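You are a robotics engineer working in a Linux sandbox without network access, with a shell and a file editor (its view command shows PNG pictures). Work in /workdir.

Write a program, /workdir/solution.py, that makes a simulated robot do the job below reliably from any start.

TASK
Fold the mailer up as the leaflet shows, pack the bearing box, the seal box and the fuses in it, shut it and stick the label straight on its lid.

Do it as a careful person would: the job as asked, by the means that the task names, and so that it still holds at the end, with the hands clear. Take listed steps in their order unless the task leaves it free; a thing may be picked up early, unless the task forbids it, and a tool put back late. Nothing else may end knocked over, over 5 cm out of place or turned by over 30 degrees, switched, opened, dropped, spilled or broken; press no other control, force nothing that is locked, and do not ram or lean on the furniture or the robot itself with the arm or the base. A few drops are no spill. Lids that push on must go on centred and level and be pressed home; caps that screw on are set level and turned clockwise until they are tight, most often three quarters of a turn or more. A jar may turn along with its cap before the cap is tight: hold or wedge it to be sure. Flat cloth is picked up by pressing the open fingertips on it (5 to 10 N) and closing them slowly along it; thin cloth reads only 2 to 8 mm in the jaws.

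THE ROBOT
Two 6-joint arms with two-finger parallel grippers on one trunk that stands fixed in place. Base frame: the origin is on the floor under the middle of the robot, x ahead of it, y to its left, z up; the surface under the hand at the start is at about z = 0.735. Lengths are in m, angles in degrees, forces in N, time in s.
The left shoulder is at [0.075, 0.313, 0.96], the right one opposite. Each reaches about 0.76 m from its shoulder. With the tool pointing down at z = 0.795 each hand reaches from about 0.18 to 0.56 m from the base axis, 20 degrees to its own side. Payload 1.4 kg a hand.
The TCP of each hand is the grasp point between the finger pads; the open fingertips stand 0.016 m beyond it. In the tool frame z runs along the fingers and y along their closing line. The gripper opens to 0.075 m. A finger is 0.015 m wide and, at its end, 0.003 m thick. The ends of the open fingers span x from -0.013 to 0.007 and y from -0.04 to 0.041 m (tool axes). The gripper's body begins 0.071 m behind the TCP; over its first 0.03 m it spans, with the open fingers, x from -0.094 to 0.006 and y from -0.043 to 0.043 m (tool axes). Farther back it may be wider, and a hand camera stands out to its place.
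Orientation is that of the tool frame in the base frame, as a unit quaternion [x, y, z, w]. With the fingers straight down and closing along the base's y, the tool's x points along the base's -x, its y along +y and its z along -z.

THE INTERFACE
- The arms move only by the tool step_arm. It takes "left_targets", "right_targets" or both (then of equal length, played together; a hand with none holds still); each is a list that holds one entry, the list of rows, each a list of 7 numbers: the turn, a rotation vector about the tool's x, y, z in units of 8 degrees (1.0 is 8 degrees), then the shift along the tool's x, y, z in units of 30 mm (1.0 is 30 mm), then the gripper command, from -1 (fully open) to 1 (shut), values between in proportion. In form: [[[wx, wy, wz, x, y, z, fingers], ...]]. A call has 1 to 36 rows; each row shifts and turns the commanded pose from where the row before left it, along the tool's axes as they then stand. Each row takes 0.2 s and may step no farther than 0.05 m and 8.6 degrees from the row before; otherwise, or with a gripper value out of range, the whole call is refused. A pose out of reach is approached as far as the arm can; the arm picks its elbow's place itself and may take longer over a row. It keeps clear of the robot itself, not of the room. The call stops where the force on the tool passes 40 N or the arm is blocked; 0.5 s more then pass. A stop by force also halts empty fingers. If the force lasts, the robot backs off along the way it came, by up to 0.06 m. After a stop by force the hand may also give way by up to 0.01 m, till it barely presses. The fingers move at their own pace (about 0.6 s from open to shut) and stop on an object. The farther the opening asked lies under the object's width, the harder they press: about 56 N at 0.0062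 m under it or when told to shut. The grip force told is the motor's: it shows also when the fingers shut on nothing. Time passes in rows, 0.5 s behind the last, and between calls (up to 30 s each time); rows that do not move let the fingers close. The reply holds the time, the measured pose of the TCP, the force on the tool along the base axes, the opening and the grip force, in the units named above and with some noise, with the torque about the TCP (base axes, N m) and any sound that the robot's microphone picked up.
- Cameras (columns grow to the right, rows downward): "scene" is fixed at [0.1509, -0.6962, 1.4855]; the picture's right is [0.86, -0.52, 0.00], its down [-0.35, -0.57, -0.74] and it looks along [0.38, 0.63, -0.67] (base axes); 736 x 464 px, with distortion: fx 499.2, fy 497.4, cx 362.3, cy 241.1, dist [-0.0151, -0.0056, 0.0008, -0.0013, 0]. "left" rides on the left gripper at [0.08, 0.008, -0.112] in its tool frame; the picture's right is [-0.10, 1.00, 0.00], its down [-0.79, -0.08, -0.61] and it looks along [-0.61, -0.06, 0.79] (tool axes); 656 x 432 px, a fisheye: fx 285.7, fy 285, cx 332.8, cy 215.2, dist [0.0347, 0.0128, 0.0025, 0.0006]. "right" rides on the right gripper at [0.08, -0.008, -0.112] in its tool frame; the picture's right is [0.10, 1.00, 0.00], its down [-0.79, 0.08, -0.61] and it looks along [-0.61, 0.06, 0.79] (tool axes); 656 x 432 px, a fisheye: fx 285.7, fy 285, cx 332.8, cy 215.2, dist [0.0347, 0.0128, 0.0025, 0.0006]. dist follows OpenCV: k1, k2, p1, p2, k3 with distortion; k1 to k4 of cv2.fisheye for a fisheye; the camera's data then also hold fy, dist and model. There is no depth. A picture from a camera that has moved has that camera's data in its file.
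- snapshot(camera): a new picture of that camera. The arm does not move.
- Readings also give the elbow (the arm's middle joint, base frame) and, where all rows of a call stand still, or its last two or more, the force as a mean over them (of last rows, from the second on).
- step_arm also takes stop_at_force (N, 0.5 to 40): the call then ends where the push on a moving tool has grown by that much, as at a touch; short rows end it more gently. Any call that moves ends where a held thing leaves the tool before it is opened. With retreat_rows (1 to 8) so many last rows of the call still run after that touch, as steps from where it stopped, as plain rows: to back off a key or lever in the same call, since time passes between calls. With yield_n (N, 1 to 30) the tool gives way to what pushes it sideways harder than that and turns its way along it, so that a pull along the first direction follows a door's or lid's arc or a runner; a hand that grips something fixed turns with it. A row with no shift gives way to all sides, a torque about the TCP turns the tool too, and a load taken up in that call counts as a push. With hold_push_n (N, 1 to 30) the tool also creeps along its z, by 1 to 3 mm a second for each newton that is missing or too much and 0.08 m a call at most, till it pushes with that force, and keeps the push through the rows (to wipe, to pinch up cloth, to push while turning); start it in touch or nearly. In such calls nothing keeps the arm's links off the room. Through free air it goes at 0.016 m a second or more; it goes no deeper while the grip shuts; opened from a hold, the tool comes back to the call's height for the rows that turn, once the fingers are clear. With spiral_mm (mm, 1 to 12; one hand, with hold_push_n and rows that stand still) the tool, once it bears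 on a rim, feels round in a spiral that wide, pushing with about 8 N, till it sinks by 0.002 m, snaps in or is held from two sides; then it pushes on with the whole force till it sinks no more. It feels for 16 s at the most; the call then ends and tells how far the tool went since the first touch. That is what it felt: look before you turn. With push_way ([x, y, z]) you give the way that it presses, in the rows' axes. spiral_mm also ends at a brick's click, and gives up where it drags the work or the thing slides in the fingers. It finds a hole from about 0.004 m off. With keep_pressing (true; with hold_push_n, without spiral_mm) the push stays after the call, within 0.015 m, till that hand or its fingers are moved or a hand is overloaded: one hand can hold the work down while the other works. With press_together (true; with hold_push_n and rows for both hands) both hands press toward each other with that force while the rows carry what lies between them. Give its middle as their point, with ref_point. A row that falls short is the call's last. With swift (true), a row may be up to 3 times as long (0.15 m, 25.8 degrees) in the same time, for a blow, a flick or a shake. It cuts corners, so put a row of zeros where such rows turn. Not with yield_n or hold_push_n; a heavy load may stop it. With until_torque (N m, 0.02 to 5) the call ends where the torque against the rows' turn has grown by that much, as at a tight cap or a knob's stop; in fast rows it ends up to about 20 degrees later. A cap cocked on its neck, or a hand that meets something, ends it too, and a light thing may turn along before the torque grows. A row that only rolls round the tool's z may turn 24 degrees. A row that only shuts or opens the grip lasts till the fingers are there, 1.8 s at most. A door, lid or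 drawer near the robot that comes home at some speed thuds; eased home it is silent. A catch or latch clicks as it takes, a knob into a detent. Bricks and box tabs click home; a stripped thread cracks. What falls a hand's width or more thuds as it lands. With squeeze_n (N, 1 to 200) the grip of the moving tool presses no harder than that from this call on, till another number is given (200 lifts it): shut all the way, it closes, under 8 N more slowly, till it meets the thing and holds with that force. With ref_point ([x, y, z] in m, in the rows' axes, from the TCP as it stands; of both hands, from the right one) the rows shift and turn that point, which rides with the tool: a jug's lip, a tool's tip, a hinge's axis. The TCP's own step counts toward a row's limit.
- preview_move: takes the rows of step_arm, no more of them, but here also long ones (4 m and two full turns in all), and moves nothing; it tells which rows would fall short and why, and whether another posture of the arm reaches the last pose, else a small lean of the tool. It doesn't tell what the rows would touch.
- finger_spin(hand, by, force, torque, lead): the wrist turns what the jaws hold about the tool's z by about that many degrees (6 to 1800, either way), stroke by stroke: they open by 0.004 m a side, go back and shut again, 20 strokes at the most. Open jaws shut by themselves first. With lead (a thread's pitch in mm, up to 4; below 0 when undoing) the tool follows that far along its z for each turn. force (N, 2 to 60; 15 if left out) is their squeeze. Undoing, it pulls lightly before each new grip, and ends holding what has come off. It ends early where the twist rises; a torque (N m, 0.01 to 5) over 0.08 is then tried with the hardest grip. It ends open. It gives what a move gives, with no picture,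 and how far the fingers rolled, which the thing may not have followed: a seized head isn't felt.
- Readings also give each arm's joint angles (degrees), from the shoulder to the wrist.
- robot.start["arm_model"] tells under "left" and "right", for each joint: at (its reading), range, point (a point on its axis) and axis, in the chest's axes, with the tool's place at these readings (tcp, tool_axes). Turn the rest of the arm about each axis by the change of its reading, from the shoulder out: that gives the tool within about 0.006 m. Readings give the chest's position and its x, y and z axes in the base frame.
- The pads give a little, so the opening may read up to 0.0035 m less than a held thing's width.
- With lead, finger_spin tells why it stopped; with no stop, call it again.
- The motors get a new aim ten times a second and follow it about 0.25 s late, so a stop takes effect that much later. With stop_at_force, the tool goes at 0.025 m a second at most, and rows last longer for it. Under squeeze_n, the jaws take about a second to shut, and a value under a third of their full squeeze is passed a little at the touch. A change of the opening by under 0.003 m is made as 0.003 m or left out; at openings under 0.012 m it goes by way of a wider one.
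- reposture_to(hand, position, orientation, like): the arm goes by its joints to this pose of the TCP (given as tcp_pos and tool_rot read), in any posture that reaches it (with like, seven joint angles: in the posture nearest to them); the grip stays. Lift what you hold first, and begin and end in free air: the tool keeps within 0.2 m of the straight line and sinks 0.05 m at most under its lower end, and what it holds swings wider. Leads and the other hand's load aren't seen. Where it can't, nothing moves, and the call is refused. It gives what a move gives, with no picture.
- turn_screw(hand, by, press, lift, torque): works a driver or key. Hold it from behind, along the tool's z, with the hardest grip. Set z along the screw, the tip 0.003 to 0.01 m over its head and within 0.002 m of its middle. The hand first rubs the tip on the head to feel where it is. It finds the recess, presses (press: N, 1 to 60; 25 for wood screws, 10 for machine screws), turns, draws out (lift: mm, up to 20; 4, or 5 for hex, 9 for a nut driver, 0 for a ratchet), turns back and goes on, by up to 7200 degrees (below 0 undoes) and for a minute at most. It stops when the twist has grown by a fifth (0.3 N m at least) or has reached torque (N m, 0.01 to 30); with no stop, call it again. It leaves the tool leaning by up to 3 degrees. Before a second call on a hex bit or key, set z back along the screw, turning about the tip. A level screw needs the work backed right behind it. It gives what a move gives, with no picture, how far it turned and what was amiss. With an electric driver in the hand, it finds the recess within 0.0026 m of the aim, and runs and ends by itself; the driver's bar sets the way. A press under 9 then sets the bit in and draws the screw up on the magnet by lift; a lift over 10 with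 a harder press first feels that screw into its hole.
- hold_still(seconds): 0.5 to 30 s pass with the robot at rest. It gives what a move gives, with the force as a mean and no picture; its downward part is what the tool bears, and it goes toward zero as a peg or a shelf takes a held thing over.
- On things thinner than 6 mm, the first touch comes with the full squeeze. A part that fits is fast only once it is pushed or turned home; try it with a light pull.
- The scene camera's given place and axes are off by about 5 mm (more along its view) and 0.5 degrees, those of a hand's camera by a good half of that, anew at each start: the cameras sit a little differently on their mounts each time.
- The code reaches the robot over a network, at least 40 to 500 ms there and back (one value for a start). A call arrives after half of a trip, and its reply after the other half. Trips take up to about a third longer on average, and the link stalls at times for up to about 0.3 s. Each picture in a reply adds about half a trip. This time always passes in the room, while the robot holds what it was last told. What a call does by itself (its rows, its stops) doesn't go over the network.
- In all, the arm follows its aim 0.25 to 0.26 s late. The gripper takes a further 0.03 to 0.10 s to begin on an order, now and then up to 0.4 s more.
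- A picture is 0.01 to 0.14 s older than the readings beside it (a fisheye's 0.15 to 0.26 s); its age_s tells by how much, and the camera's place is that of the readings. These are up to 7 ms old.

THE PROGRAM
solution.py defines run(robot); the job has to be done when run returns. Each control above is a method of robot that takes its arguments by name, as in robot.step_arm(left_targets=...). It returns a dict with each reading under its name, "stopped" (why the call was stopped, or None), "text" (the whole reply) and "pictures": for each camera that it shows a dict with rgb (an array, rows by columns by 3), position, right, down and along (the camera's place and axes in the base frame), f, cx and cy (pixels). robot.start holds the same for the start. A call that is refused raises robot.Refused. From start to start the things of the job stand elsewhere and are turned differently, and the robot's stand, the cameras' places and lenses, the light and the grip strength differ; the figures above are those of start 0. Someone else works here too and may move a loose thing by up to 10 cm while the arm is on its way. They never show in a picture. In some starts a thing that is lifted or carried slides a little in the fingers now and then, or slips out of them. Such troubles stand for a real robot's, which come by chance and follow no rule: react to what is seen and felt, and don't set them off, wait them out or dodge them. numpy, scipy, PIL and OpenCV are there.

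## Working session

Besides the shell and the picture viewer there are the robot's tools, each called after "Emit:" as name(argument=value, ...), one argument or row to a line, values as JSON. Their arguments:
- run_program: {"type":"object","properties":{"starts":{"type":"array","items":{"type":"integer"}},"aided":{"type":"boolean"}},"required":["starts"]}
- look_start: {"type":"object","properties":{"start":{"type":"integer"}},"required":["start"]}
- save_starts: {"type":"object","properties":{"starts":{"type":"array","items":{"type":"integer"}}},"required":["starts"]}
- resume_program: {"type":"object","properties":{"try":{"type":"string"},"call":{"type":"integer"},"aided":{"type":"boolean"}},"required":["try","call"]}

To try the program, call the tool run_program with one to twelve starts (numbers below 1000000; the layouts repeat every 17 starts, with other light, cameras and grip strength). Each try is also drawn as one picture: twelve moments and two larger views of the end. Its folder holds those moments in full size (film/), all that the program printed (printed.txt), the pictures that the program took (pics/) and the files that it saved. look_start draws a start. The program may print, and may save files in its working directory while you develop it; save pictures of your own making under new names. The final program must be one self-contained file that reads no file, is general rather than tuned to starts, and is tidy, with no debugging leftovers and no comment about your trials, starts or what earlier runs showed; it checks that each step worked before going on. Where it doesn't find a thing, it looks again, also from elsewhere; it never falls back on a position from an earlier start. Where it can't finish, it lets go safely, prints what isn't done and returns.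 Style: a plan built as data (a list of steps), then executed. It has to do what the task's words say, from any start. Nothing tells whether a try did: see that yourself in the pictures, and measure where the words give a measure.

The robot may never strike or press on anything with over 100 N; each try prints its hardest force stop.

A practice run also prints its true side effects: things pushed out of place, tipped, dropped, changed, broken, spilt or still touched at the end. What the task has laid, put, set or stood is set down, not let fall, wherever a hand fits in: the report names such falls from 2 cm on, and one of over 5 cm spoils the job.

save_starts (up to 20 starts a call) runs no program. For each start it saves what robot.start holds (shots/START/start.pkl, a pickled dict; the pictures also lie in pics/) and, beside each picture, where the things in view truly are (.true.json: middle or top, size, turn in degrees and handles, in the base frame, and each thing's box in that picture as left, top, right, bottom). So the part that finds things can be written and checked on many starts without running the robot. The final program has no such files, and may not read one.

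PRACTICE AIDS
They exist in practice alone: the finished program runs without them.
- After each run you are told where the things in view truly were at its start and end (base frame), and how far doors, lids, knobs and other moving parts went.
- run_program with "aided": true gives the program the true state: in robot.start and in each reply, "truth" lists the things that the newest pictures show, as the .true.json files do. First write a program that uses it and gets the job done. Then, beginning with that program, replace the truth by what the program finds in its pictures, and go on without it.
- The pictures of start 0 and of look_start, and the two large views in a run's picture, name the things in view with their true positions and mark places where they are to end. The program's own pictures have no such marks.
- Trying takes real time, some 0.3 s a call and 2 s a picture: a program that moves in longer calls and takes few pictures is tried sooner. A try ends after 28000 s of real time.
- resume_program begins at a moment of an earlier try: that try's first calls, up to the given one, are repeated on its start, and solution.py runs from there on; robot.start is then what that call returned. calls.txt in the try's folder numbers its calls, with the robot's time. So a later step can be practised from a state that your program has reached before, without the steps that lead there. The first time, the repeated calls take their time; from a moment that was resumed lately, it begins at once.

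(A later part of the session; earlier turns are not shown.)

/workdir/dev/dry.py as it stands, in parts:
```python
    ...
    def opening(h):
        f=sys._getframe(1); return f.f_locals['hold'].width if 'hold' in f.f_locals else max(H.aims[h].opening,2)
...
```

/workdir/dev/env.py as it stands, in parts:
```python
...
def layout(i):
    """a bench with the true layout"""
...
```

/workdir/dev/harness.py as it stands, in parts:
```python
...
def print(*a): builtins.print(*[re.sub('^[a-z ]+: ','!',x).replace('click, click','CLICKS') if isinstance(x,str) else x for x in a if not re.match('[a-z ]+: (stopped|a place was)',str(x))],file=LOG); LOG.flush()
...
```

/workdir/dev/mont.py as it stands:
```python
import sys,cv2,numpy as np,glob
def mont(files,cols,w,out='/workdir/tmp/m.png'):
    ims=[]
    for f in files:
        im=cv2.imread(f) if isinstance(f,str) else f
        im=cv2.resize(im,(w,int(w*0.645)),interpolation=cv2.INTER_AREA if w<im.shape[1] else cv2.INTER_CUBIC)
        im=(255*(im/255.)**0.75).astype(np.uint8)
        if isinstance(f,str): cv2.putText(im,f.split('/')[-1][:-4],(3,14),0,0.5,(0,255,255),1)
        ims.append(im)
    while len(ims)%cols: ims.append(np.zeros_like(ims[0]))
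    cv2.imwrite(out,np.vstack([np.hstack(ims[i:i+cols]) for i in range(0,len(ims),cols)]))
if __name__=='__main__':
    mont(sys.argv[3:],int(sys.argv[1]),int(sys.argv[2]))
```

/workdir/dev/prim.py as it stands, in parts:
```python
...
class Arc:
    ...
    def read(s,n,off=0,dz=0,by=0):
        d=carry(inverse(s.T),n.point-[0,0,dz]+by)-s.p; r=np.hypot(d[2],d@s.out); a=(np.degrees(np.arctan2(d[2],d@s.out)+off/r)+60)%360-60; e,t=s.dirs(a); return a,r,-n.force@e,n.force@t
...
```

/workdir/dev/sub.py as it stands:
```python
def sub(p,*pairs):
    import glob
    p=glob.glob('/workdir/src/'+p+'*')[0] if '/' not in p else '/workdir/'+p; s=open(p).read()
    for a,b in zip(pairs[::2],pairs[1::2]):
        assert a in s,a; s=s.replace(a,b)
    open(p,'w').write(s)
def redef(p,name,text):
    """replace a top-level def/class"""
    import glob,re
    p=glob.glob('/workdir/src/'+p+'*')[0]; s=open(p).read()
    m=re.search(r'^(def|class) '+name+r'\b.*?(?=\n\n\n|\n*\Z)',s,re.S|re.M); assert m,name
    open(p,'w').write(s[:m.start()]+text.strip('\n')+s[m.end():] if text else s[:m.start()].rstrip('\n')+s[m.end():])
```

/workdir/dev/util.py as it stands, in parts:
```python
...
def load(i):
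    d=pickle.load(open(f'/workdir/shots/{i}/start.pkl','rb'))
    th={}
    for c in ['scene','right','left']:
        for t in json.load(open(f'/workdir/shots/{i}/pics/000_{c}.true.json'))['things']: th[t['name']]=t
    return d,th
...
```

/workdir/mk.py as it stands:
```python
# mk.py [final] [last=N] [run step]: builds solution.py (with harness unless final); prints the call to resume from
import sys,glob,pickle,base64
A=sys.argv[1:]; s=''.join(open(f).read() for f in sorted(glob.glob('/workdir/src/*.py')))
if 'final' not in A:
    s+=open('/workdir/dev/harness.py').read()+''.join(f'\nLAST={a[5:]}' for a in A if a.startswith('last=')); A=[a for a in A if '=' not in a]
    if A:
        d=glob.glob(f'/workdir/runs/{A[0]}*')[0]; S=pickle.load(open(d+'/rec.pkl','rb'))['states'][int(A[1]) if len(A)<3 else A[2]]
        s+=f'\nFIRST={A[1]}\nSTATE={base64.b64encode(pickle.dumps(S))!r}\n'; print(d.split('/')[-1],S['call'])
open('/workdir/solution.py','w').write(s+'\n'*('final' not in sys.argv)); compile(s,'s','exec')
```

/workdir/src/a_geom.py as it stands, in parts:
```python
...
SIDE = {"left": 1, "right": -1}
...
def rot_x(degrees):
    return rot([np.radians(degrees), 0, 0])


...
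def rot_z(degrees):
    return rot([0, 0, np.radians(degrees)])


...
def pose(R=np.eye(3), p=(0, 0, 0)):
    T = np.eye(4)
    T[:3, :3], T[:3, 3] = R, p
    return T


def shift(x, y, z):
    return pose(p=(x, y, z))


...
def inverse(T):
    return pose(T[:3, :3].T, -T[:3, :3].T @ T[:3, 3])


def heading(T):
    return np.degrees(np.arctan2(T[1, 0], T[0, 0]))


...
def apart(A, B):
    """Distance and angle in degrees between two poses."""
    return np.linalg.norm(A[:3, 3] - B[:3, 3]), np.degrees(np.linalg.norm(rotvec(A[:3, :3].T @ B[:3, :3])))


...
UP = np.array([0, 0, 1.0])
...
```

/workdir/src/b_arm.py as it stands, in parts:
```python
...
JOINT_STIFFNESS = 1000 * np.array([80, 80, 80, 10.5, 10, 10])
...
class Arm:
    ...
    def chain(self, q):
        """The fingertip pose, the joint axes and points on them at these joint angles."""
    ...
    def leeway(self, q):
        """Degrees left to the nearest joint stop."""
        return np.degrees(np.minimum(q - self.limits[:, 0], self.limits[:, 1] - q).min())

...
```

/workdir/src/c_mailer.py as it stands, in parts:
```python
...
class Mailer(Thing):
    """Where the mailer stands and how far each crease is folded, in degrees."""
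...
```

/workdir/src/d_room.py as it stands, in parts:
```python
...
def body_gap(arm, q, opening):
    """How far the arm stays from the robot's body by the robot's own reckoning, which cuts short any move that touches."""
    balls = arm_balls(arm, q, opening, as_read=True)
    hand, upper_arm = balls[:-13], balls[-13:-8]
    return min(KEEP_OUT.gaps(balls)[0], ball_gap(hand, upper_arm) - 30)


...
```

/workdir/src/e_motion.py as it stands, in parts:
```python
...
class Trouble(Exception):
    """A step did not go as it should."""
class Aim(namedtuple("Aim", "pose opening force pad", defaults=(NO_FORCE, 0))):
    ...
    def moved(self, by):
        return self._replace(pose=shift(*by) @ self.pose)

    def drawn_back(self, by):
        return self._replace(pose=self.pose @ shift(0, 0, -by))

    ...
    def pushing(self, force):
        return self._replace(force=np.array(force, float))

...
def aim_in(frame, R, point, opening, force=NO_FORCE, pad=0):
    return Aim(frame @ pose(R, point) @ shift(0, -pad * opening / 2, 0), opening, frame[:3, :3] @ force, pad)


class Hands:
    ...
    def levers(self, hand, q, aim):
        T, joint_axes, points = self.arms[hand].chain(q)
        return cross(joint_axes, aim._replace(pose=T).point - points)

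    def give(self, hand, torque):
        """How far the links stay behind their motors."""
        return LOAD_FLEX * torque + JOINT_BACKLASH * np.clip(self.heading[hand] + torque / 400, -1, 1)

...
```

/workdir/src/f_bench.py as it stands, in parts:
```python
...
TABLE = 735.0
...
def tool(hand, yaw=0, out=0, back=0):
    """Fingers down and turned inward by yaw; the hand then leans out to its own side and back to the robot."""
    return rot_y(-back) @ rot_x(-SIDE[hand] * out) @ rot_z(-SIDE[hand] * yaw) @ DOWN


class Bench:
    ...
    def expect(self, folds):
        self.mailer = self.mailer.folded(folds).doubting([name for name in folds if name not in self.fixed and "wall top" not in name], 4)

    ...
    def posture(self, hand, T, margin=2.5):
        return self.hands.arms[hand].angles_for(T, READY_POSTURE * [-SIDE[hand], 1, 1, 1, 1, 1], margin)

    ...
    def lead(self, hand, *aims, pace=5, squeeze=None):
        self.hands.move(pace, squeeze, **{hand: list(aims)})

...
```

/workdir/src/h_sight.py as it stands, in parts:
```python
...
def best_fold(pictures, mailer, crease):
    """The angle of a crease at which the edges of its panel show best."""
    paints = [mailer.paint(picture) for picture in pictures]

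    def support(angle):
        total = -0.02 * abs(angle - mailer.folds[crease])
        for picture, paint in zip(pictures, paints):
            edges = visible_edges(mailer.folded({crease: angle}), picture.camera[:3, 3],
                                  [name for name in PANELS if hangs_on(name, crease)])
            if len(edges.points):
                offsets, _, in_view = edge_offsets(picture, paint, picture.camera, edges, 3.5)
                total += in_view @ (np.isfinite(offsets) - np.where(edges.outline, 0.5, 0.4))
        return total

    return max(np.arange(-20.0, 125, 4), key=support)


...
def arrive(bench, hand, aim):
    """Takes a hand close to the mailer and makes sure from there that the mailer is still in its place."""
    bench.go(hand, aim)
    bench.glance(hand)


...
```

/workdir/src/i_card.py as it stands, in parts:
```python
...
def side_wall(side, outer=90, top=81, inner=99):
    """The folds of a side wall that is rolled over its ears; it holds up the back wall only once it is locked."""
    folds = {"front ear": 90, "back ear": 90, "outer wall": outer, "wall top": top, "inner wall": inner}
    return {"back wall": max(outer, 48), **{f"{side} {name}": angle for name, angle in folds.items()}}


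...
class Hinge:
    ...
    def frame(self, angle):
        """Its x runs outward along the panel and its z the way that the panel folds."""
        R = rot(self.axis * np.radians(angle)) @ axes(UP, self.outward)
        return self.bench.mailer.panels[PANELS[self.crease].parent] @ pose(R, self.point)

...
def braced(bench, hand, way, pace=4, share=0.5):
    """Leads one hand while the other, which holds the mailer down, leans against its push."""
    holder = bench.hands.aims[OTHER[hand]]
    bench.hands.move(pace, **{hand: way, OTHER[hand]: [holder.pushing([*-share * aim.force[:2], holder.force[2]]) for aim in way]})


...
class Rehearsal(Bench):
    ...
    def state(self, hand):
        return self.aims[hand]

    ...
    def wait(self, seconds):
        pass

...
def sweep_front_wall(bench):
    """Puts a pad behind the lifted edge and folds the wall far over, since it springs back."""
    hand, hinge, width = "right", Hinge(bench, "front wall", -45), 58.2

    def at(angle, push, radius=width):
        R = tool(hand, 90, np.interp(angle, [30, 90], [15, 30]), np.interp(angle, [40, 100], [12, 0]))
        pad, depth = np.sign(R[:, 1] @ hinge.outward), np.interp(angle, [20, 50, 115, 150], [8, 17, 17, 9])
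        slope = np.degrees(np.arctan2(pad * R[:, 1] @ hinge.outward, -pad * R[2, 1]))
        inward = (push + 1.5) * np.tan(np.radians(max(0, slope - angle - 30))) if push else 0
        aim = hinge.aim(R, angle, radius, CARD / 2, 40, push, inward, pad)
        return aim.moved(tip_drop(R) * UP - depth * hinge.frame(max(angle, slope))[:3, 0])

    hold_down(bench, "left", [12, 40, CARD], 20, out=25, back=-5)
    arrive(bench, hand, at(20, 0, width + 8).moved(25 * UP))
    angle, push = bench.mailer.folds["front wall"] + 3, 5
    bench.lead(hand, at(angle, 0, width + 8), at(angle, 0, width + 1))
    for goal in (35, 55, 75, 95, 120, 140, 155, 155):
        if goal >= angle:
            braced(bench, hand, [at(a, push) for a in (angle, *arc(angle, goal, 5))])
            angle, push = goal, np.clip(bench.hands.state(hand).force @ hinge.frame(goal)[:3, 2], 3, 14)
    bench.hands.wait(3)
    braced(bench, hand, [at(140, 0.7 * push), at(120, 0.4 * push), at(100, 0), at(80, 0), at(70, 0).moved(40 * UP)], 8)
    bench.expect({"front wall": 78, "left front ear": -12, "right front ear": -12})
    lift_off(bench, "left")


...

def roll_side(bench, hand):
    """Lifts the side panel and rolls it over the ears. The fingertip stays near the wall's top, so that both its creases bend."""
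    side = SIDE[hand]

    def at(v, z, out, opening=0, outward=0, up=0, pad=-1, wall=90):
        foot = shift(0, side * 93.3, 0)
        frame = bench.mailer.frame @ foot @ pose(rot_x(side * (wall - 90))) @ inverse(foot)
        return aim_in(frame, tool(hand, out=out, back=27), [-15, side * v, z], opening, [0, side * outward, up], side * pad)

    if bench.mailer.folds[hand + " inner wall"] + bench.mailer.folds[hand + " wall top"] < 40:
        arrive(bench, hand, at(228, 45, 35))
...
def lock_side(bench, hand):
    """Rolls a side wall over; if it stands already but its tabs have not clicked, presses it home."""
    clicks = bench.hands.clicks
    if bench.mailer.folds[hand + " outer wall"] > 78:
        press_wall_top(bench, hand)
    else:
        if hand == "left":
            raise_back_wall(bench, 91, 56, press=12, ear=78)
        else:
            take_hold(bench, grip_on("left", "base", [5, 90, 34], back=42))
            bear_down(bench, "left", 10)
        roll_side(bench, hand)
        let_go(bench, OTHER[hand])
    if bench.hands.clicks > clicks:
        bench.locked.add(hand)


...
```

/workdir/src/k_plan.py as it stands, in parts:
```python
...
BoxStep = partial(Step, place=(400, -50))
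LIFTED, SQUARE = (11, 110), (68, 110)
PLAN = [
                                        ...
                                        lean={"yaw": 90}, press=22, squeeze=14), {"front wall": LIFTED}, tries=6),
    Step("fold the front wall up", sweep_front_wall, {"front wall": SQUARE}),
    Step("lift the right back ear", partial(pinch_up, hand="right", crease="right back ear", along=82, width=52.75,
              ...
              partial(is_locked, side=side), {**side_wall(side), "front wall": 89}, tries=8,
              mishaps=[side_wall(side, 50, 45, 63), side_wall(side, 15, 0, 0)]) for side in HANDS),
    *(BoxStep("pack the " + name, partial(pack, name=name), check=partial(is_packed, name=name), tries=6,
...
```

```bash
cd /workdir && for s in 3 4 9 8; do echo "= $s"; DROP='[lr][fb]e\|row' ./lgs 072_start$s 9 1 16 | sed 's/ r3[0-9],[-0-9,]* d[-0-9,]* F[-0-9,]* w[0-9.]*//' | grep -v '^\[[0-9]*\] r' | sed -n 2,12p; done
```

```text
= 3
[260] l-65,61,82 d0,1,0 F0,0,-0 w25.7
[269] bw=92
[272] l-15,223,12 d0,1,2 F1,-1,-1 w0.0
[273] l-14,123,93 d1,-3,2 F0,-1,0 w0.0 lwt=7 low=68
[274] l-19,62,94 d-4,-14,9 F0,-1,-2 w19.8 liw=17 lwt=32 low=90
[275] l-21,61,58 d-6,-6,0 F0,0,-5 w50.5 liw=40 lwt=72 low=83
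[276] l-20,63,54 d-5,-3,-0 F0,0,-5 w33.8 liw=59 lwt=64 low=85
[278] l-19,71,25 d-4,-1,-1 F0,1,-1 w22.6 liw=101 lwt=61 low=89
[279] l-17,90,23 d-2,0,-3 F-1,0,-1 w8.7 liw=115 lwt=65 low=90
[280] l-18,89,21 d-3,-1,3 F2,1,-12 w9.0 liw=114 lwt=65
[281] l-17,89,21 d-2,-1,3 F1,2,-11 w9.0 liw=114 lwt=66
= 4
[325] l-62,64,79 d1,4,-3 F0,0,1 w25.9
[334] bw=92
[337] l-15,224,8 d0,2,-2 F1,-1,-2 w0.0
[338] l-14,124,91 d1,-2,0 F0,-1,1 w0.0 low=68 lwt=7
[339] l-19,64,90 d-4,-12,5 F1,-2,-3 w20.5 M-5,-1,1 low=90 lwt=32 liw=20
[340] l-18,61,57 d-3,-6,-1 F0,1,-5 w50.2 M-5,-1,1 low=84 lwt=75 liw=37
[341] l-18,65,49 d-3,-1,-5 F0,0,-4 w31.9 M-5,-1,1 low=86 lwt=65 liw=67
[343] l-17,70,24 d-2,-2,-2 F0,1,-1 w24.7 M-5,-1,1 low=89 lwt=67 liw=94
[344] l-16,90,21 d-1,0,-5 F-1,1,-1 w8.8 M-5,0,1 low=90 lwt=70 liw=110
[345] l-16,90,21 d-1,0,3 F1,3,-16 w9.2 M-5,0,1 lwt=70 liw=110
[346] l-16,90,16 d-1,0,-2 F0,4,-14 w9.4 M-5,0,1 lwt=70 liw=110
= 9
[264] l-72,62,80 d-2,2,-2 F0,1,2 w25.6 M-4,2,0
[272] l-66,39,39 d-3,-1,0 F0,1,1 w2.6
[274] l-70,62,81 d-2,2,-1 F0,0,1 w26.6
[283] bw=92
[286] l-18,224,8 d-3,2,-2 F1,-1,-3 w0.0
[287] l-17,124,95 d-2,-2,4 F0,0,1 w0.0 low=69
[288] l-22,65,92 d-7,-11,7 F0,-1,-2 w19.8 M-4,1,2 low=90 lwt=30 liw=20
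[289] l-23,64,52 d-8,-3,-6 F-1,3,-1 w50.2 M-5,0,2 low=85 lwt=44 liw=81
[290] l-22,67,51 d-7,1,-3 F0,1,-3 w33.0 M-4,1,2 low=85 lwt=42 liw=86
>[292] STOP r5 (left): the held thing left the tool
>[293] STOP r3 (left): the held thing left the tool
= 8
[233] l-66,60,79 d-3,0,-3 F-1,2,3 w25.5
[242] M-3,-4,-1 bw=92
[245] l-18,223,7 d-3,1,-3 F0,0,0 w0.0
[246] l-15,124,92 d0,-2,1 F0,-1,1 w0.0 low=68 lwt=7
[247] l-23,65,91 d-8,-11,6 F1,-1,-3 w20.4 M-5,-4,2 low=90 lwt=31 liw=14
[248] l-22,61,56 d-7,-6,-2 F1,1,-5 w50.0 M-5,-4,3 low=85 lwt=76 liw=39
[249] l-21,62,48 d-6,-4,-6 F-1,2,-2 w34.3 M-5,-4,3 low=86 lwt=73 liw=58
[251] l-18,67,25 d-3,-5,-1 F0,1,-0 w25.2 M-5,-4,3 low=88 lwt=77 liw=83
[252] l-17,90,23 d-2,0,-3 F-1,1,0 w9.2 M-6,-1,2 low=90 lwt=71 liw=109
[253] l-17,90,23 d-2,0,5 F1,3,-14 w9.5 M-6,-1,2
[254] l-17,90,23 d-2,0,5 F1,3,-13 w9.5 M-6,-1,2
```

```bash
cd /workdir && export OMP_NUM_THREADS=1 OPENBLAS_NUM_THREADS=1 && cat > tmp/t9.py <<'E'
exec(open('/workdir/dev/env.py').read())
b=layout(0); H=b.hands
for hand,y in (('left',-55),('right',-37)):
  b.mailer=Mailer(pose(rot_z(0),[416,y,TABLE])); s=SIDE[hand]; arm=H.arms[hand]
  for out,z,F in ((2,18,(0,0,-22)),(2,18,(0,6,-22)),(2,18,(4,0,-22)),(2,18,(8,0,-22)),(2,18,(8,4,-22)),(30,60,(0,-2,-15)),(30,60,(3,-2,-15))):
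    aim=b.aim(tool(hand,out=out,back=27),[-15,s*90,z],0,np.multiply(F,[1,s,1])); q,m=b.posture(hand,aim.pose); t=H.levers(hand,q,aim)@aim.force
    led=q+t/JOINT_STIFFNESS+H.give(hand,t); print(hand,out,F,np.round(apart(arm.chain(led)[0],arm.chain(q)[0])),round(body_gap(arm,q,0)),round(body_gap(arm,led,0)),round(arm.leeway(led)))
E
python tmp/t9.py
```

```text
left 2 (0, 0, -22) [116.  19.] 50 23 62
left 2 (0, 6, -22) [152.  27.] 50 16 61
left 2 (4, 0, -22) [89. 14.] 50 43 63
left 2 (8, 0, -22) [66.  9.] 50 50 64
left 2 (8, 4, -22) [94. 15.] 50 50 63
left 30 (0, -2, -15) [94. 16.] 50 41 48
left 30 (3, -2, -15) [75. 13.] 50 50 49
right 2 (0, 0, -22) [109.  19.] 50 18 47
right 2 (0, 6, -22) [139.  25.] 50 10 46
right 2 (4, 0, -22) [76. 12.] 50 40 48
right 2 (8, 0, -22) [47.  6.] 50 50 49
right 2 (8, 4, -22) [71. 12.] 50 50 48
right 30 (0, -2, -15) [80. 14.] 50 42 40
right 30 (3, -2, -15) [58. 11.] 50 50 41
```

```bash
cd /workdir && export OMP_NUM_THREADS=1 OPENBLAS_NUM_THREADS=1 && cat > tmp/t9.py <<'E'
exec(open('/workdir/dev/env.py').read())
for st in (3,4,8):
  b=layout(st); H=b.hands; R=pickle.load(open(f'runs/072_start{st}/rec.pkl','rb')); L=[l for l in R['looks'] if l['call']>R['states'][9]['call'] and l['name']=='glance'][2]
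  hand='left'; b.mailer=Mailer(L['mailer'][1]['frame']); s=SIDE[hand]; arm=H.arms[hand]; arm.errors=L['errors'][hand]; print(b.mailer.frame[:2,3],heading(b.mailer.frame))
  for out,z,F in ((2,18,(0,0,-22)),(2,18,(0,6,-23)),(2,18,(6,0,-22))):
    aim=b.aim(tool(hand,out=out,back=27),[-15,s*90,z],0,np.multiply(F,[1,s,1])); q,m=b.posture(hand,aim.pose); t=H.levers(hand,q,aim)@aim.force
    led=q+t/JOINT_STIFFNESS+H.give(hand,t); print(hand,out,F,np.round(apart(arm.chain(led)[0],arm.chain(q)[0])),round(body_gap(arm,q,0)),round(body_gap(arm,led,0)),np.round(apart(H.lead(hand,q,aim),arm.chain(q)[0])))
E
python tmp/t9.py
```

```text
[419.95 -49.83] -0.344200526452391
left 2 (0, 0, -22) [127.  22.] 50 26 [127.  22.]
left 2 (0, 6, -23) [167.  30.] 50 17 [71. 12.]
left 2 (6, 0, -22) [87. 13.] 50 50 [87. 13.]
[409.13 -64.37] -0.5090529642191686
left 2 (0, 0, -22) [108.  18.] 50 26 [108.  18.]
left 2 (0, 6, -23) [147.  26.] 50 17 [104.  18.]
left 2 (6, 0, -22) [70.  9.] 50 50 [70.  9.]
[397.95 -95.36] -0.2955426609990233
left 2 (0, 0, -22) [112.  18.] 50 21 [112.  18.]
left 2 (0, 6, -23) [153.  28.] 50 12 [89. 16.]
left 2 (6, 0, -22) [77. 10.] 50 50 [77. 10.]
```

```bash
cd /workdir && export OMP_NUM_THREADS=1 OPENBLAS_NUM_THREADS=1 && cat > tmp/p1.py <<'E'
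import sys; sys.path.insert(0,'dev')
from sub import *
redef('i_','roll_side','''def beside_wall(bench, hand, v, z, out, opening=0, outward=0, up=0, pad=-1, wall=90):
    """An aim of the inner pad at a side wall, told as if that wall stood upright."""
    side = SIDE[hand]
    foot = shift(0, side * 93.3, 0)
    frame = bench.mailer.frame @ foot @ pose(rot_x(side * (wall - 90))) @ inverse(foot)
    return aim_in(frame, tool(hand, out=out, back=27), [-15, side * v, z], opening, [-0.25 * up, side * outward, up], side * pad)


def roll_side(bench, hand):
    """Lifts the side panel and rolls it over the ears. Astride the wall's top, the jaws break its outer crease first."""
    at, folds = partial(beside_wall, bench, hand), bench.mailer.folds
    if folds[hand + " outer wall"] < 30:
        arrive(bench, hand, at(228, 45, 35))
        bench.lead(hand, at(228, 30, 35), at(222, 10, 35))
        braced(bench, hand, [at(204, 10, 35), at(190, 44, 35, 0, -0.5, 1), at(160, 74, 35, 0, -1, 1), at(126, 86, 30, 0, -1.5, 0.5)], 6)
        braced(bench, hand, [at(96, 85, 28, 0, -3), at(88, 84, 28, 0, -5), at(80, 80, 24, 20, -3.5, -3)])
        braced(bench, hand, [at(74, 73, 25, 50, -2, -4), at(74, 72, 40, 44, -1.5, -2)])
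    else:
        wall = min(folds[hand + " outer wall"], 80)
        arrive(bench, hand, at(64, 115, 10, 54, wall=wall))
        bench.lead(hand, at(68, 64, 15, 54, 0, -0.5, wall=wall))
        braced(bench, hand, [at(70, 62, 18, 32, -1, -1, wall=wall), at(74, 66, 35, 27, -2, -1, wall=80)])
    braced(bench, hand, [at(78, 69, 45, 25, -3, -2)])
    braced(bench, hand, [at(79, 60, 30, 18, -3, -15)] * 3)
    bench.hands.wait(3)
    braced(bench, hand, [at(78, 58, 25, 19, -2, -3), at(68, 50, 15, 29, -1, -3)])
    braced(bench, hand, [at(66, 42, 10, 32, 0, -4), at(67, 33, 8, 31, 0, -3), at(72, 26, 5, 25, 0, -2)])
    braced(bench, hand, [at(90, 26, 2, 0, 0, -3, 0)] * 3)
    if bench.hands.opening(hand) > 13:
        raise Trouble("the side wall does not shut")
    bench.expect(side_wall(hand))


def stroke_tabs_home(bench, hand):
    """Slides the lightly shut jaws down a side wall till its tabs click into their slots."""
    def at(z, opening, down):
        return beside_wall(bench, hand, 90, z, 2, opening, down / 12, -down, 0)

    clicks = bench.hands.clicks
    for squeeze in (8, 11, 0):
        bench.lead(hand, at(22, 0, 6), *[at(22, 14, 6)] * 3)
        if bench.hands.clicks > clicks or not squeeze:
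            break
        bench.lead(hand, at(30, 14, 0), *[at(30, 0, 0)] * 5, *[at(16, 0, 23)] * 5, squeeze=squeeze)
    bench.lead(hand, *[at(20, 40, 0)] * 3, at(20, 60, 0).drawn_back(30).moved(50 * UP), pace=10, squeeze=200)
''')
sub('i_',"        roll_side(bench, hand)\n","        roll_side(bench, hand)\n        stroke_tabs_home(bench, hand)\n")
sub('k_',"mishaps=[side_wall(side, 50, 45, 63), side_wall(side, 15, 0, 0)]","mishaps=[side_wall(side, 50, 35, 70), side_wall(side, 15, 0, 0)]")
E
python tmp/p1.py && python dev/dry.py 0 3 9| tail -5; python mk.py 072_start9 9 last=10
```

```text
## 0 |3 @370,-65,0 |9 @400,-50,0 |10 @400,-35,0 |16 r:J4=5 |17 l:J4=2 |19 @410,-35,10 |20 @400,-50,0 T994
## 3 |0 @350,-65,-0 |9 @400,-50,0 |10 @400,-35,0 |16 r:J4=5 |17 l:J4=2 |19 @410,-35,10 |20 @400,-50,0 T1000
## 9 |0 @360,-170,0 |9 @400,-125,10 |10 @390,-65,0 |11 x2 |16 @430,-95,0 |17 @400,-140,-10 l:J4=2 l:J3=3 |18 @390,-65,-0 |19 @440,-95,-0 T1089
072_start9 259
```

```bash
cd /workdir && cat > tmp/p1.py <<'E'
import sys; sys.path.insert(0,'dev')
from sub import *
sub('i_',"    clicks = bench.hands.clicks\n    for squeeze","    for squeeze","bench.hands.clicks > clicks or not","bench.hands.clicks or not",
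"    clicks = bench.hands.clicks\n","    bench.hands.clicks = 0\n","bench.hands.clicks > clicks:","bench.hands.clicks:")
E
python tmp/p1.py; python mk.py 072_start9 9 last=10; cat > lgr <<'E'
#!/bin/bash
# lgr run step: the rolling hand's calls of a lock step
DROP='[lr][fb]e' /workdir/lgs $1 $2 1 99 | sed 's/\(w[0-9.]*\) [lr][-0-9,]* d[-0-9,]* F[-0-9,]* w[0-9.]*/\1/; s/ row=[0-9] / /' | sed -n '/,-\?12[0-9],[89][0-9] /,$p' | sed -n "${3:-1},${4:-14}p"
E
chmod +x lgr
```

```text
072_start9 259
```

Emit:
resume_program(
  try="072_start9",
  call=259,
  aided=true,
)

```text
start 9: the program ran to its end; ended at 1394 s after 256 calls; force stops 1, the hardest at 40 N; side effects: none; picture: runs/073_start9/film.png
truly, at the start (base frame, m): mailer middle [0.339, -0.245, 0.736], turned -114.0 degrees; bearing box middle [0.48, 0.079, 0.753], turned -15.0 degrees; mailer inside top [0.343, -0.247, 0.738], turned -114.0 degrees; seal box middle [0.519, 0.156, 0.758], turned -26.0 degrees; fuses middle [0.558, 0.232, 0.755], turned -16.0 degrees; label middle [0.373, -0.547, 0.81], turned -118.0 degrees; mailer front wall middle [0.261, -0.211, 0.736], turned to 0.0 degrees (shut 90.0, open 0.0); mailer back wall middle [0.418, -0.279, 0.736], turned to -0.0 degrees (shut 90.0, open 0.0); mailer left outer wall middle [0.388, -0.133, 0.736], turned to -0.0 degrees (shut 90.0, open 0.0); mailer left front ear middle [0.308, -0.106, 0.736], turned to -0.0 degrees (shut 90.0, open 0.0); mailer right outer wall middle [0.29, -0.357, 0.736], turned to -0.0 degrees (shut 90.0, open 0.0); mailer right front ear middle [0.216, -0.316, 0.736], turned to -0.0 degrees (shut 90.0, open 0.0); mailer left wall top middle [0.401, -0.103, 0.736], turned to 0.0 degrees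 (shut 90.0, open 0.0); mailer left back ear middle [0.462, -0.174, 0.736], turned to 0.0 degrees (shut 90.0, open 0.0); mailer right back ear middle [0.37, -0.384, 0.736], turned to 0.0 degrees (shut 90.0, open 0.0); mailer right wall top middle [0.277, -0.387, 0.736], turned to 0.0 degrees (shut 90.0, open 0.0)
truly, at the end (base frame, m): mailer middle [0.392, -0.087, 0.736], turned -96.0 degrees; bearing box middle [0.48, 0.079, 0.753], turned -15.0 degrees; mailer inside top [0.396, -0.088, 0.738], turned -96.0 degrees; seal box middle [0.519, 0.156, 0.758], turned -26.0 degrees; fuses middle [0.558, 0.232, 0.755], turned -16.0 degrees; label middle [0.373, -0.547, 0.81], turned -118.0 degrees; mailer right inner wall middle [0.372, -0.272, 0.748], turned to 0.5 degrees (shut 90.0, open 0.0); mailer left wall top middle [0.405, 0.042, 0.785], turned to 28.8 degrees (shut 90.0, open 0.0); mailer left inner wall middle [0.403, 0.016, 0.799], turned to 79.4 degrees (shut 90.0, open 0.0); mailer right wall top middle [0.376, -0.241, 0.744], turned to 0.5 degrees (shut 90.0, open 0.0); mailer left front ear middle [0.365, 0.01, 0.768], turned to 81.8 degrees (shut 90.0, open 0.0); mailer left outer wall middle [0.404, 0.024, 0.759], turned to 51.5 degrees (shut 90.0, open 0.0); mailer right outer wall middle [0.379, -0.209, 0.74], turned to 6.9 degrees (shut 90.0, open 0.0); mailer right front ear middle [0.344, -0.181, 0.768], turned to 70.1 degrees (shut 90.0, open 0.0); mailer right lid wing middle [0.513, -0.204, 0.821], turned to 0.1 degrees (shut 90.0, open 0.0); mailer right back ear middle [0.438, -0.188, 0.773], turned to 76.8 degrees (shut 90.0, open 0.0)
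truly, parts that move: mailer front wall turns from 90 (shut) to 0 (open) degrees: 0 at the start, 0 to 135.8 on the way, 80 at the end; mailer back wall turns from 90 (shut) to 0 (open) degrees: -0 at the start, -0 to 92.1 on the way, 48.7 at the end; mailer left outer wall turns from 90 (shut) to 0 (open) degrees: -0 at the start, -0 to 90.6 on the way, 51.5 at the end; mailer left front ear turns from 90 (shut) to 0 (open) degrees: -0 at the start, -2.7 to 156.5 on the way, 81.8 at the end; mailer right outer wall turns from 90 (shut) to 0 (open) degrees: -0 at the start, -0 to 33.5 on the way, 6.9 at the end; mailer right front ear turns from 90 (shut) to 0 (open) degrees: -0 at the start, -2.7 to 153.8 on the way, 70.1 at the end; mailer left wall top turns from 90 (shut) to 0 (open) degrees: 0 at the start, -5.2 to 70.3 on the way, 28.8 at the end; mailer left back ear turns from 90 (shut) to 0 (open) degrees: 0 at the start, 0 to 168 on the way, 90.1 at the end
reached 9 cpu 22
```

```bash
cd /workdir && W=700 ./lg 073; ./lgr 073 9; ./lgr 073 10 1 10
```

```text
== 073_start9
 glance[277] row=5(12) >>[289] STOP r15 (left): 40 N glance[314] row=4(11) >>[318] STOP r6 (left): the held thing left the tool glance[343] row=2(11) >>[347] STOP r6 (left): the held thing left the tool !the side wall does not shut insp[387] lwt=21(35) llw=12(-1) glance[389] lwt=21(35) llw=12(-1) insp[396] lwt=21(35) glance[402] lwt=21(35) >>[406] STOP r6 (left): the held thing left the tool >>[435] STOP r6 (left): the held thing left the tool >>[439] STOP r7 (left): the held thing left the tool !the side wall does not shut insp[476] liw=81(54) lwt=4(35) llw=20(-0) glance[478] liw=81(52) lwt=4(35) llw=20(-0) insp[486] liw=81(53) lwt=4(35) glance[492] liw=81(52) lwt=4(35) >>[499] STOP r4 (lef

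[279] l-15,121,89 d0,-5,3 F-1,0,2 w0.0 low=71
[280] l-18,75,83 d-3,-5,3 F2,-4,-4 w19.5 M-4,-3,2 liw=14 lwt=29 low=90
[281] l-19,67,78 d-4,-7,6 F1,-1,-3 w44.5 M-5,-5,4 liw=11 lwt=48 low=90
[282] l-19,71,76 d-4,-7,7 F1,-1,-1 w25.1 M-5,-5,4 liw=7 lwt=48 low=90
[283] l-15,73,64 d0,-6,4 F4,-2,-14 w18.6 M-5,-5,3 liw=43 lwt=69 low=90
[285] l-9,61,60 d6,-7,10 F1,-2,-6 w29.8 M-5,-5,3 liw=40 lwt=70 low=89
[286] l-5,65,38 d10,-7,12 F0,-1,-5 w25.3 M-5,-6,3 liw=86 lwt=66 low=88
[287] l-5,84,35 d10,-6,9 F0,0,-6 w9.3 M-5,-5,3 liw=113 lwt=67 low=90
[288] l-7,87,18 d8,-3,-4 F-1,2,-3 w14.6 M-5,-5,3 liw=114 lwt=65
>[289] STOP r15 (left): 40 N
[289] l-5,91,7 d0,0,-0 F0,0,1 w9.6 M-3,0,3 liw=113 lwt=66
[290] l-24,87,52 d0,-5,-4 F-1,1,2 w25.9 M-4,4,3 liw=89 lwt=51
[291] r0,-99,62 d-4,0,-3 F1,0,-0 w17.8 M-6,7,3 liw=87 lwt=48
[301] l-62,39,39 d0,-1,0 F0,0,-0 w2.6
```

```bash
cd /workdir && for s in 9 4; do DROP='xx' ./lgs 072_start$s 1 6 12 | sed 's/\(w[0-9.]*\) [lr][-0-9,]* d\([-0-9,]*\) F[-0-9,]* w[0-9.]*/\1 \2/'; done; ./lgs 072_start9 6 | cut -c1-100
```

```text
[102] r-52,-46,51 d2,-1,5 F6,2,-6 w40.3 2,-1,0 M7,-1,5 fw=86
[103] r-20,-44,42 d16,1,-0 F4,-1,-0 w40.3 2,-2,1 M7,-1,5 fw=126
[104] r-18,-43,38 d4,2,2 F2,0,-2 w40.2 3,-1,-0 M7,-1,5 fw=132
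[105] r-24,-44,27 d-11,1,1 F3,0,-3 w40.3 2,-1,-0 M7,-1,5 fw=135
[106] r-24,-44,27 d-11,1,0 F3,0,-5 w40.3 2,-1,-0 M7,-1,5 fw=136
[108] r-76,-42,82 d0,3,1 F0,0,-0 w40.0 2,-1,-0 M7,-1,5 fw=80
[109] l10,40,42 d-2,0,-2 F0,0,0 w0.0 M7,-1,5 lfe=-1 rfe=-1
[193] r-41,-44,50 d13,1,5 F4,1,-3 w40.3 2,1,2 M4,-2,3 fw=103
[194] r-26,-43,45 d10,2,3 F3,0,-3 w40.2 2,0,2 M4,-2,3 fw=121
[195] r-18,-42,39 d4,3,3 F2,0,-3 w40.2 3,1,1 M4,-2,3 fw=135
[196] r-15,-41,35 d-2,4,9 F3,1,-9 w40.2 3,0,2 M5,-2,3 fw=140 rfe=-8 lfe=-8
[197] r-13,-41,34 d-1,4,7 F5,1,-12 w40.3 3,0,1 M5,-2,3 fw=143 rfe=-17 lfe=-17
[199] r-77,-45,82 d-1,0,1 F1,1,-2 w40.0 4,1,1 M5,-2,3 fw=84
[200] l12,42,43 d0,1,-1 F0,0,-1 w0.0 M4,-2,3
[199] l-66,39,37 d-3,-1,-1 F-1,1,2 w2.6
[201] l-70,61,81 d-2,1,-1 F0,1,1 w25.6 M-5,1,0
[208] l-12,118,5 d-4,-2,1 F0,2,-10 w0.0
[211] r-46,-114,31 d-5,2,-1 F0,0,0 w1.9
[212] r-46,-65,34 d0,-3,3 F1,0,-4 w2.1 fw=89
[213] r-30,-92,33 d-3,-1,1 F0,0,-1 w1.9 fw=90
[214] r-26,-90,82 d1,1,-0 F0,0,-1 w20.2
[215] l-13,120,44 d-6,-1,-1 F0,1,2 w0.0
[220] @357,-171,-0 rfe=81 
```

```bash
cd /workdir && export OMP_NUM_THREADS=1 OPENBLAS_NUM_THREADS=1 && cat > tmp/p1.py <<'E'
import sys; sys.path.insert(0,'dev')
from sub import *
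sub('i_','''    arrive(bench, hand, at(20, 0, width + 8).moved(25 * UP))
    angle, push = bench.mailer.folds["front wall"] + 3, 5
    bench.lead(hand, at(angle, 0, width + 8), at(angle, 0, width + 1))
    for goal in (35, 55, 75, 95, 120, 140, 155, 155):
''','''    rest = bench.mailer.folds["front wall"]
    angle, push = (rest + 3, 5) if rest < 45 else (rest - 12, 1)
    arrive(bench, hand, at(angle, 0, width + 8).moved(25 * UP))
    bench.lead(hand, at(angle, 0, width + 8), at(angle, 0, width + 1))
    for goal in (35, 55, 75, 95, 120, 140):
''','''    bench.hands.wait(3)
    braced(bench, hand, [at(140, 0.7 * push), at(120, 0.4 * push), at(100, 0), at(80, 0), at(70, 0).moved(40 * UP)], 8)
    bench.expect({"front wall": 78, "left front ear": -12, "right front ear": -12})
''','''    for push in range(10, 26, 3):
        braced(bench, hand, [at(150, 0).pushing(push * hinge.frame(163)[:3, 2])] * 2, share=0.3)
        if (bench.hands.state(hand).point - at(153, 0).point) @ hinge.frame(153)[:3, 2] > 0:
            break
    bench.hands.wait(5)
    braced(bench, hand, [at(140, 4), at(120, 2), at(100, 0), at(80, 0), at(75, 0).moved(40 * UP)], 8)
    bench.expect({"front wall": 89, "left front ear": -20, "right front ear": -20})
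''')
sub('k_','sweep_front_wall, {"front wall": SQUARE})','sweep_front_wall, {"front wall": (86, 110), "left front ear": ANY, "right front ear": ANY})',
'LIFTED, SQUARE = (11, 110), (68, 110)','ANY, LIFTED, SQUARE = (-90, 180), (11, 110), (68, 110)')
sub('h_','np.arange(-20.0, 125, 4)','np.arange(-40.0 if "front ear" in crease else -20.0, 125, 4)')
E
python tmp/p1.py; python mk.py 072_start9 1 last=10
```

```text
072_start9 93
```

Emit:
resume_program(
  try="072_start9",
  call=93,
  aided=true,
)

```text
start 9: the program ran to its end; ended at 1174 s after 344 calls; force stops 0; side effects: pk mailer right side is still touched; pk mailer right inner is still touched; picture: runs/074_start9/film.png
truly, at the start (base frame, m): mailer middle [0.339, -0.245, 0.736], turned -114.0 degrees; bearing box middle [0.48, 0.079, 0.753], turned -15.0 degrees; mailer inside top [0.343, -0.247, 0.738], turned -114.0 degrees; seal box middle [0.519, 0.156, 0.758], turned -26.0 degrees; fuses middle [0.558, 0.232, 0.755], turned -16.0 degrees; label middle [0.373, -0.547, 0.81], turned -118.0 degrees; mailer front wall middle [0.261, -0.211, 0.736], turned to 0.0 degrees (shut 90.0, open 0.0); mailer back wall middle [0.418, -0.279, 0.736], turned to -0.0 degrees (shut 90.0, open 0.0); mailer left outer wall middle [0.388, -0.133, 0.736], turned to -0.0 degrees (shut 90.0, open 0.0); mailer left front ear middle [0.308, -0.106, 0.736], turned to -0.0 degrees (shut 90.0, open 0.0); mailer right outer wall middle [0.29, -0.357, 0.736], turned to -0.0 degrees (shut 90.0, open 0.0); mailer right front ear middle [0.216, -0.316, 0.736], turned to -0.0 degrees (shut 90.0, open 0.0); mailer left wall top middle [0.401, -0.103, 0.736], turned to 0.0 degrees (shut 90.0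, open 0.0); mailer left back ear middle [0.462, -0.174, 0.736], turned to 0.0 degrees (shut 90.0, open 0.0); mailer right back ear middle [0.37, -0.384, 0.736], turned to 0.0 degrees (shut 90.0, open 0.0); mailer right wall top middle [0.277, -0.387, 0.736], turned to 0.0 degrees (shut 90.0, open 0.0)
truly, at the end (base frame, m): mailer middle [0.343, -0.242, 0.893], turned -86.0 degrees; bearing box middle [0.48, 0.079, 0.753], turned -15.0 degrees; seal box middle [0.519, 0.156, 0.758], turned -26.0 degrees; fuses middle [0.558, 0.232, 0.755], turned -16.0 degrees; label middle [0.373, -0.547, 0.81], turned -118.0 degrees; mailer right front ear middle [0.346, -0.341, 0.901], turned to 89.7 degrees (shut 90.0, open 0.0); mailer right wall top middle [0.39, -0.338, 0.901], turned to 64.5 degrees (shut 90.0, open 0.0); mailer right inner wall middle [0.371, -0.329, 0.884], turned to 115.3 degrees (shut 90.0, open 0.0); mailer right outer wall middle [0.37, -0.335, 0.879], turned to 90.2 degrees (shut 90.0, open 0.0); mailer front wall middle [0.322, -0.265, 0.949], turned to 87.2 degrees (shut 90.0, open 0.0); mailer right lid wing middle [0.475, -0.343, 0.893], turned to 0.1 degrees (shut 90.0, open 0.0); mailer back wall middle [0.405, -0.231, 0.876], turned to 86.3 degrees (shut 90.0, open 0.0); mailer lid middle [0.467, -0.247, 0.93], turned to -0.0 degrees (shut 90.0, open 0.0); mailer left inner wall middle [0.359, -0.168, 0.946], turned to 103.7 degrees (shut 90.0, open 0.0); mailer left wall top middle [0.378, -0.171, 0.966], turned to 75.4 degrees (shut 90.0, open 0.0); mailer left outer wall middle [0.357, -0.161, 0.947], turned to 89.7 degrees (shut 90.0, open 0.0)
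truly, parts that move: mailer front wall turns from 90 (shut) to 0 (open) degrees: 0 at the start, 0 to 160.2 on the way, 87.2 at the end; mailer back wall turns from 90 (shut) to 0 (open) degrees: -0 at the start, -0 to 91.8 on the way, 86.3 at the end; mailer left outer wall turns from 90 (shut) to 0 (open) degrees: -0 at the start, -0.1 to 90.4 on the way, 89.7 at the end; mailer left front ear turns from 90 (shut) to 0 (open) degrees: -0 at the start, -75.7 to 156.1 on the way, 89.5 at the end; mailer right outer wall turns from 90 (shut) to 0 (open) degrees: -0 at the start, -0 to 90.5 on the way, 90.2 at the end; mailer right front ear turns from 90 (shut) to 0 (open) degrees: -0 at the start, -75.7 to 156.8 on the way, 89.7 at the end; mailer left wall top turns from 90 (shut) to 0 (open) degrees: 0 at the start, 0 to 81.9 on the way, 75.4 at the end; mailer left back ear turns from 90 (shut) to 0 (open) degrees: 0 at the start, 0 to 170.3 on the way, 89.5 at the end
reached 10 cpu 45
```

```bash
cd /workdir && W=800 ./lga 074; DROP='xx' ./lgs 074 1 8 15 | sed 's/\(w[0-9.]*\) [lr][-0-9,]* d\([-0-9,]*\) F[-0-9,]* w[0-9.]*/\1 \2/'; ./lgr 074 9 1 11; ./lgr 074 10 1 10
```

```text
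== 074_start9
#1 fw=95 lfe=-42 rfe=-42 #2 rbe=14 #3 rbe=83 #4 bw=41 lbe=90 #5 lfe=82 !the right hand has missed the card #6 rfe=82 #7 row=16 #8 low=16 gl[314] row=4(16) >>[328] !CLICKS #9 low=90 !the side wall does not shut insp[369] riw=37(70) rwt=58(35) gl[375] riw=37(70) rwt=58(35) !the side wall does not shut >>[416] !CLICKS >>[429] !CLICKS insp[437] M-42,-170,6 t47 riw=115(70) rwt=65(35) row=90(51) # STOPPED the mailer cannot be made out 
[106] r-16,-45,37 d5,0,1 F2,0,-2 w40.2 3,-1,0 M7,-1,5 fw=134
[107] r-28,-50,22 d-14,-5,-8 F3,0,-6 w40.3 3,-1,0 M7,-1,5 fw=135
[108] r-28,-50,22 d-13,-5,-8 F4,0,-9 w40.3 3,-1,0 M7,-1,5 fw=136
[109] r-28,-51,22 d-13,-6,-8 F5,0,-12 w40.5 4,-1,0 M7,-1,5 fw=136
[110] r-27,-51,21 d-13,-6,-9 F5,-1,-14 w40.5 3,-1,0 M7,-1,5 lfe=-7 rfe=-7 fw=138
[112] r-72,-45,83 d0,0,-0 F0,0,0 w40.0 4,0,0 M7,-1,5 fw=82
[113] l10,41,42 d-1,0,-2 F0,0,-0 w0.0 M7,-1,5 lfe=-1 rfe=-1
[120] l10,39,4 d-2,-1,1 F0,0,-14 w0.0
[316] l-17,120,90 d-2,-6,4 F-1,0,2 w0.0 low=72 row=3
[317] l-18,75,86 d-3,-5,6 F2,-4,-4 w19.5 liw=15 lwt=31 low=90 row=4
[318] l-18,65,81 d-3,-9,9 F0,2,-0 w45.4 liw=15 lwt=48 low=90 row=5
[319] l-16,73,76 d-1,-5,7 F0,-1,-0 w25.8 M-1,-1,2 liw=12 lwt=49 low=90 row=6
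[320] l-12,75,63 d3,-4,3 F3,-2,-14 w18.6 M-2,-2,2 liw=41 lwt=70 low=90 row=6
[322] l-10,64,59 d5,-4,9 F1,-3,-7 w29.1 M-2,-2,2 liw=41 lwt=72 low=90 row=7
[323] l-8,68,36 d7,-4,10 F0,-1,-5 w23.2 M-2,-2,2 liw=83 lwt=72 low=89 row=7
[324] l-9,86,31 d6,-4,5 F0,0,-4 w9.1 M-2,-2,2 liw=109 lwt=71 low=90 row=7
[325] l-11,88,17 d4,-2,-5 F0,1,-4 w14.6 M-2,-2,2 liw=109 lwt=69 row=7
[326] l-12,93,5 d3,3,-11 F4,3,-19 w9.4 row=7
[327] l-12,93,8 d3,3,-14 F-1,2,-1 w14.7 row=7
[354] r-11,-124,90 d4,2,4 F1,2,-2 w0.0 rwt=7 row=69
[355] r-13,-74,84 d2,6,4 F1,3,-5 w19.5 riw=13 rwt=37 row=90
[356] r-12,-70,79 d3,4,7 F1,2,-4 w43.2 riw=10 rwt=54 row=89
[357] r-9,-78,75 d6,0,6 F1,5,-4 w25.3 riw=7 rwt=51 row=90
[358] r-8,-81,59 d7,-2,-1 F3,3,-14 w18.4 riw=14 rwt=99 row=90
[360] r-9,-67,55 d6,1,5 F2,3,-8 w29.8 riw=11 rwt=99 row=90
[361] r-5,-72,35 d10,0,9 F3,2,-9 w23.8 riw=53 rwt=99 row=90
[362] r-5,-86,33 d10,4,7 F1,0,-5 w18.2 riw=62 rwt=98 row=89
he side wall does not shut
[363] l-25,84,76 d-2,-5,-1 F1,0,-2 w24.6 riw=66 rwt=96 row=89
```

```bash
cd /workdir && ./lg 074 10 | tail -22 | sed 's/\(w[0-9.]*\) [lr][-0-9,]* d[-0-9,]* F[-0-9,]* w[0-9.]*/\1/' | cut -c1-130; ./lgs 074 1 22 30 | sed 's/\(w[0-9.]*\) [lr][-0-9,]* d\([-0-9,]*\) F[-0-9,]* w[0-9.]*/\1 \2/'; python - <<'E'
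import pickle
R=pickle.load(open('/workdir/runs/074_start9/rec.pkl','rb'))
print([(l['call'],round(l['truth']['mailer front wall']['now']),round(l['truth'].get('mailer back wall',{}).get('now',-1))) for l in R['looks'] if 'mailer front wall' in l['truth'] and 200<l['call']<330])
E
```

```text
  [391] l-123,39,191 d-1,-4,-1 F1,0,-3 w0.0 go M-54,-173,6 t59 riw=122(70) rwt=57(35) row=90(51)
  [394] l-85,167,172 d0,-4,1 F5,-1,-5 w0.0 go M-53,-173,6 t59 riw=122(70) rwt=58(35) row=90(51)
  [397] l-37,259,175 d0,-4,-0 F0,1,2 w0.0 go M-53,-173,6 t59 riw=121(70) rwt=58(35) row=90(51)
  [398] r-32,-39,188 d18,7,33 F-4,-1,-0 w13.6 go M-63,-80,110 t60 riw=119(70) rwt=60(35) row=90(51)
  [401] r-137,-115,210 d0,-2,0 F0,0,-1 w7.8 go M-69,-39,-58 t51 riw=121(70) rwt=58(35) row=90(51)
  [404] r-10,-270,175 d3,-4,-0 F0,1,-2 w7.8 go M-48,-171,5 t54 riw=121(70) rwt=58(35) row=90(51)
  [406] l80,160,137 d-1,-6,2 F0,1,1 w0.0 go M-47,-171,5 t54 riw=121(70) rwt=58(35) row=90(51)
  [409] l-56,168,93 d-1,-5,1 F1,0,-2 w0.0 go M-47,-171,5 t54 riw=121(70) rwt=58(35) row=90(51)
  [412] l-38,259,174 d-1,-5,-1 F0,1,2 w0.0 go M-47,-171,5 t54 riw=121(70) rwt=58(35) row=90(51)
  [413] r3,-119,97 d0,-2,-2 F1,1,-0 w7.8 go M15,-22,-29 t71 riw=121(70) rwt=59(35) row=90(51)
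>[416] !CLICKS
  [417] r25,-50,169 d34,24,55 F1,0,-7 w15.5 go M-18,-105,115 t63 riw=100(70) rwt=80(35) row=90(51)
  [420] r-12,-270,173 d1,-4,-2 F0,1,-2 w8.2 go M-45,-170,6 t49 riw=115(70) rwt=65(35) row=90(51)
  [422] l8,47,97 d0,-6,4 F2,1,-4 w0.0 go M-44,-170,6 t49 riw=116(70) rwt=64(35) row=90(51)
  [425] l-11,129,131 d1,-6,2 F-8,8,8 w0.0 go M-44,-170,6 t49 riw=116(70) rwt=64(35) row=90(51)
  [428] l-36,260,175 d0,-4,-0 F0,1,2 w0.0 go M-44,-170,6 t49 riw=116(70) rwt=64(35) row=90(51)
>[429] !CLICKS
  [429] r-10,-129,169 d23,9,31 F4,1,-7 w12.6 go M-60,-155,101 t49 riw=86(70) rwt=94(35) row=90(51)
  [433] r-100,-124,212 d-1,-4,-2 F2,1,-2 w8.2 go M-20,-57,-60 t54 riw=115(70) rwt=65(35) row=90(51)
  [436] r-11,-270,174 d2,-4,-1 F0,1,-2 w8.2 go M-42,-170,6 t47 riw=115(70) rwt=65(35) row=90(51)
insp[437] M-42,-170,6 t47 riw=115(70) rwt=65(35) row=90(51)
STOPPED the mailer cannot be made out
[129] r-22,-46,30 d-8,-1,-0 F4,0,-14 w40.3 -1,-2,1 fw=144
[130] r-22,-46,29 d-7,-1,-2 F5,0,-16 w40.5 -1,-1,0 fw=146
[131] r-21,-47,28 d-6,-2,-3 F6,0,-18 w40.5 -2,-1,0 fw=148
[132] r-20,-47,26 d-5,-2,-5 F6,0,-20 w40.5 -2,-1,0 fw=151
[133] r-17,-47,20 d-2,-2,-11 F6,-1,-19 w40.5 -2,-1,0 fw=160
[135] r-72,-44,83 d0,1,0 F0,0,0 w40.0 -1,-1,0 fw=95
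[136] l9,38,42 d-2,-2,-2 F0,0,-1 w0.0
[141] @367,-175,3 fw=95 lfe=-42 rfe=-42 
[(204, 95, 41), (212, 95, -1), (218, 89, 41), (224, 89, 41), (228, 89, 40), (236, 89, -1), (240, 92, 40), (248, 92, -1), (254, 89, 40), (260, 89, 40), (264, 89, 40), (270, 89, 40), (280, 89, 40), (289, 90, 40), (299, 89, 40), (303, 90, 39), (309, 90, 39)]
```

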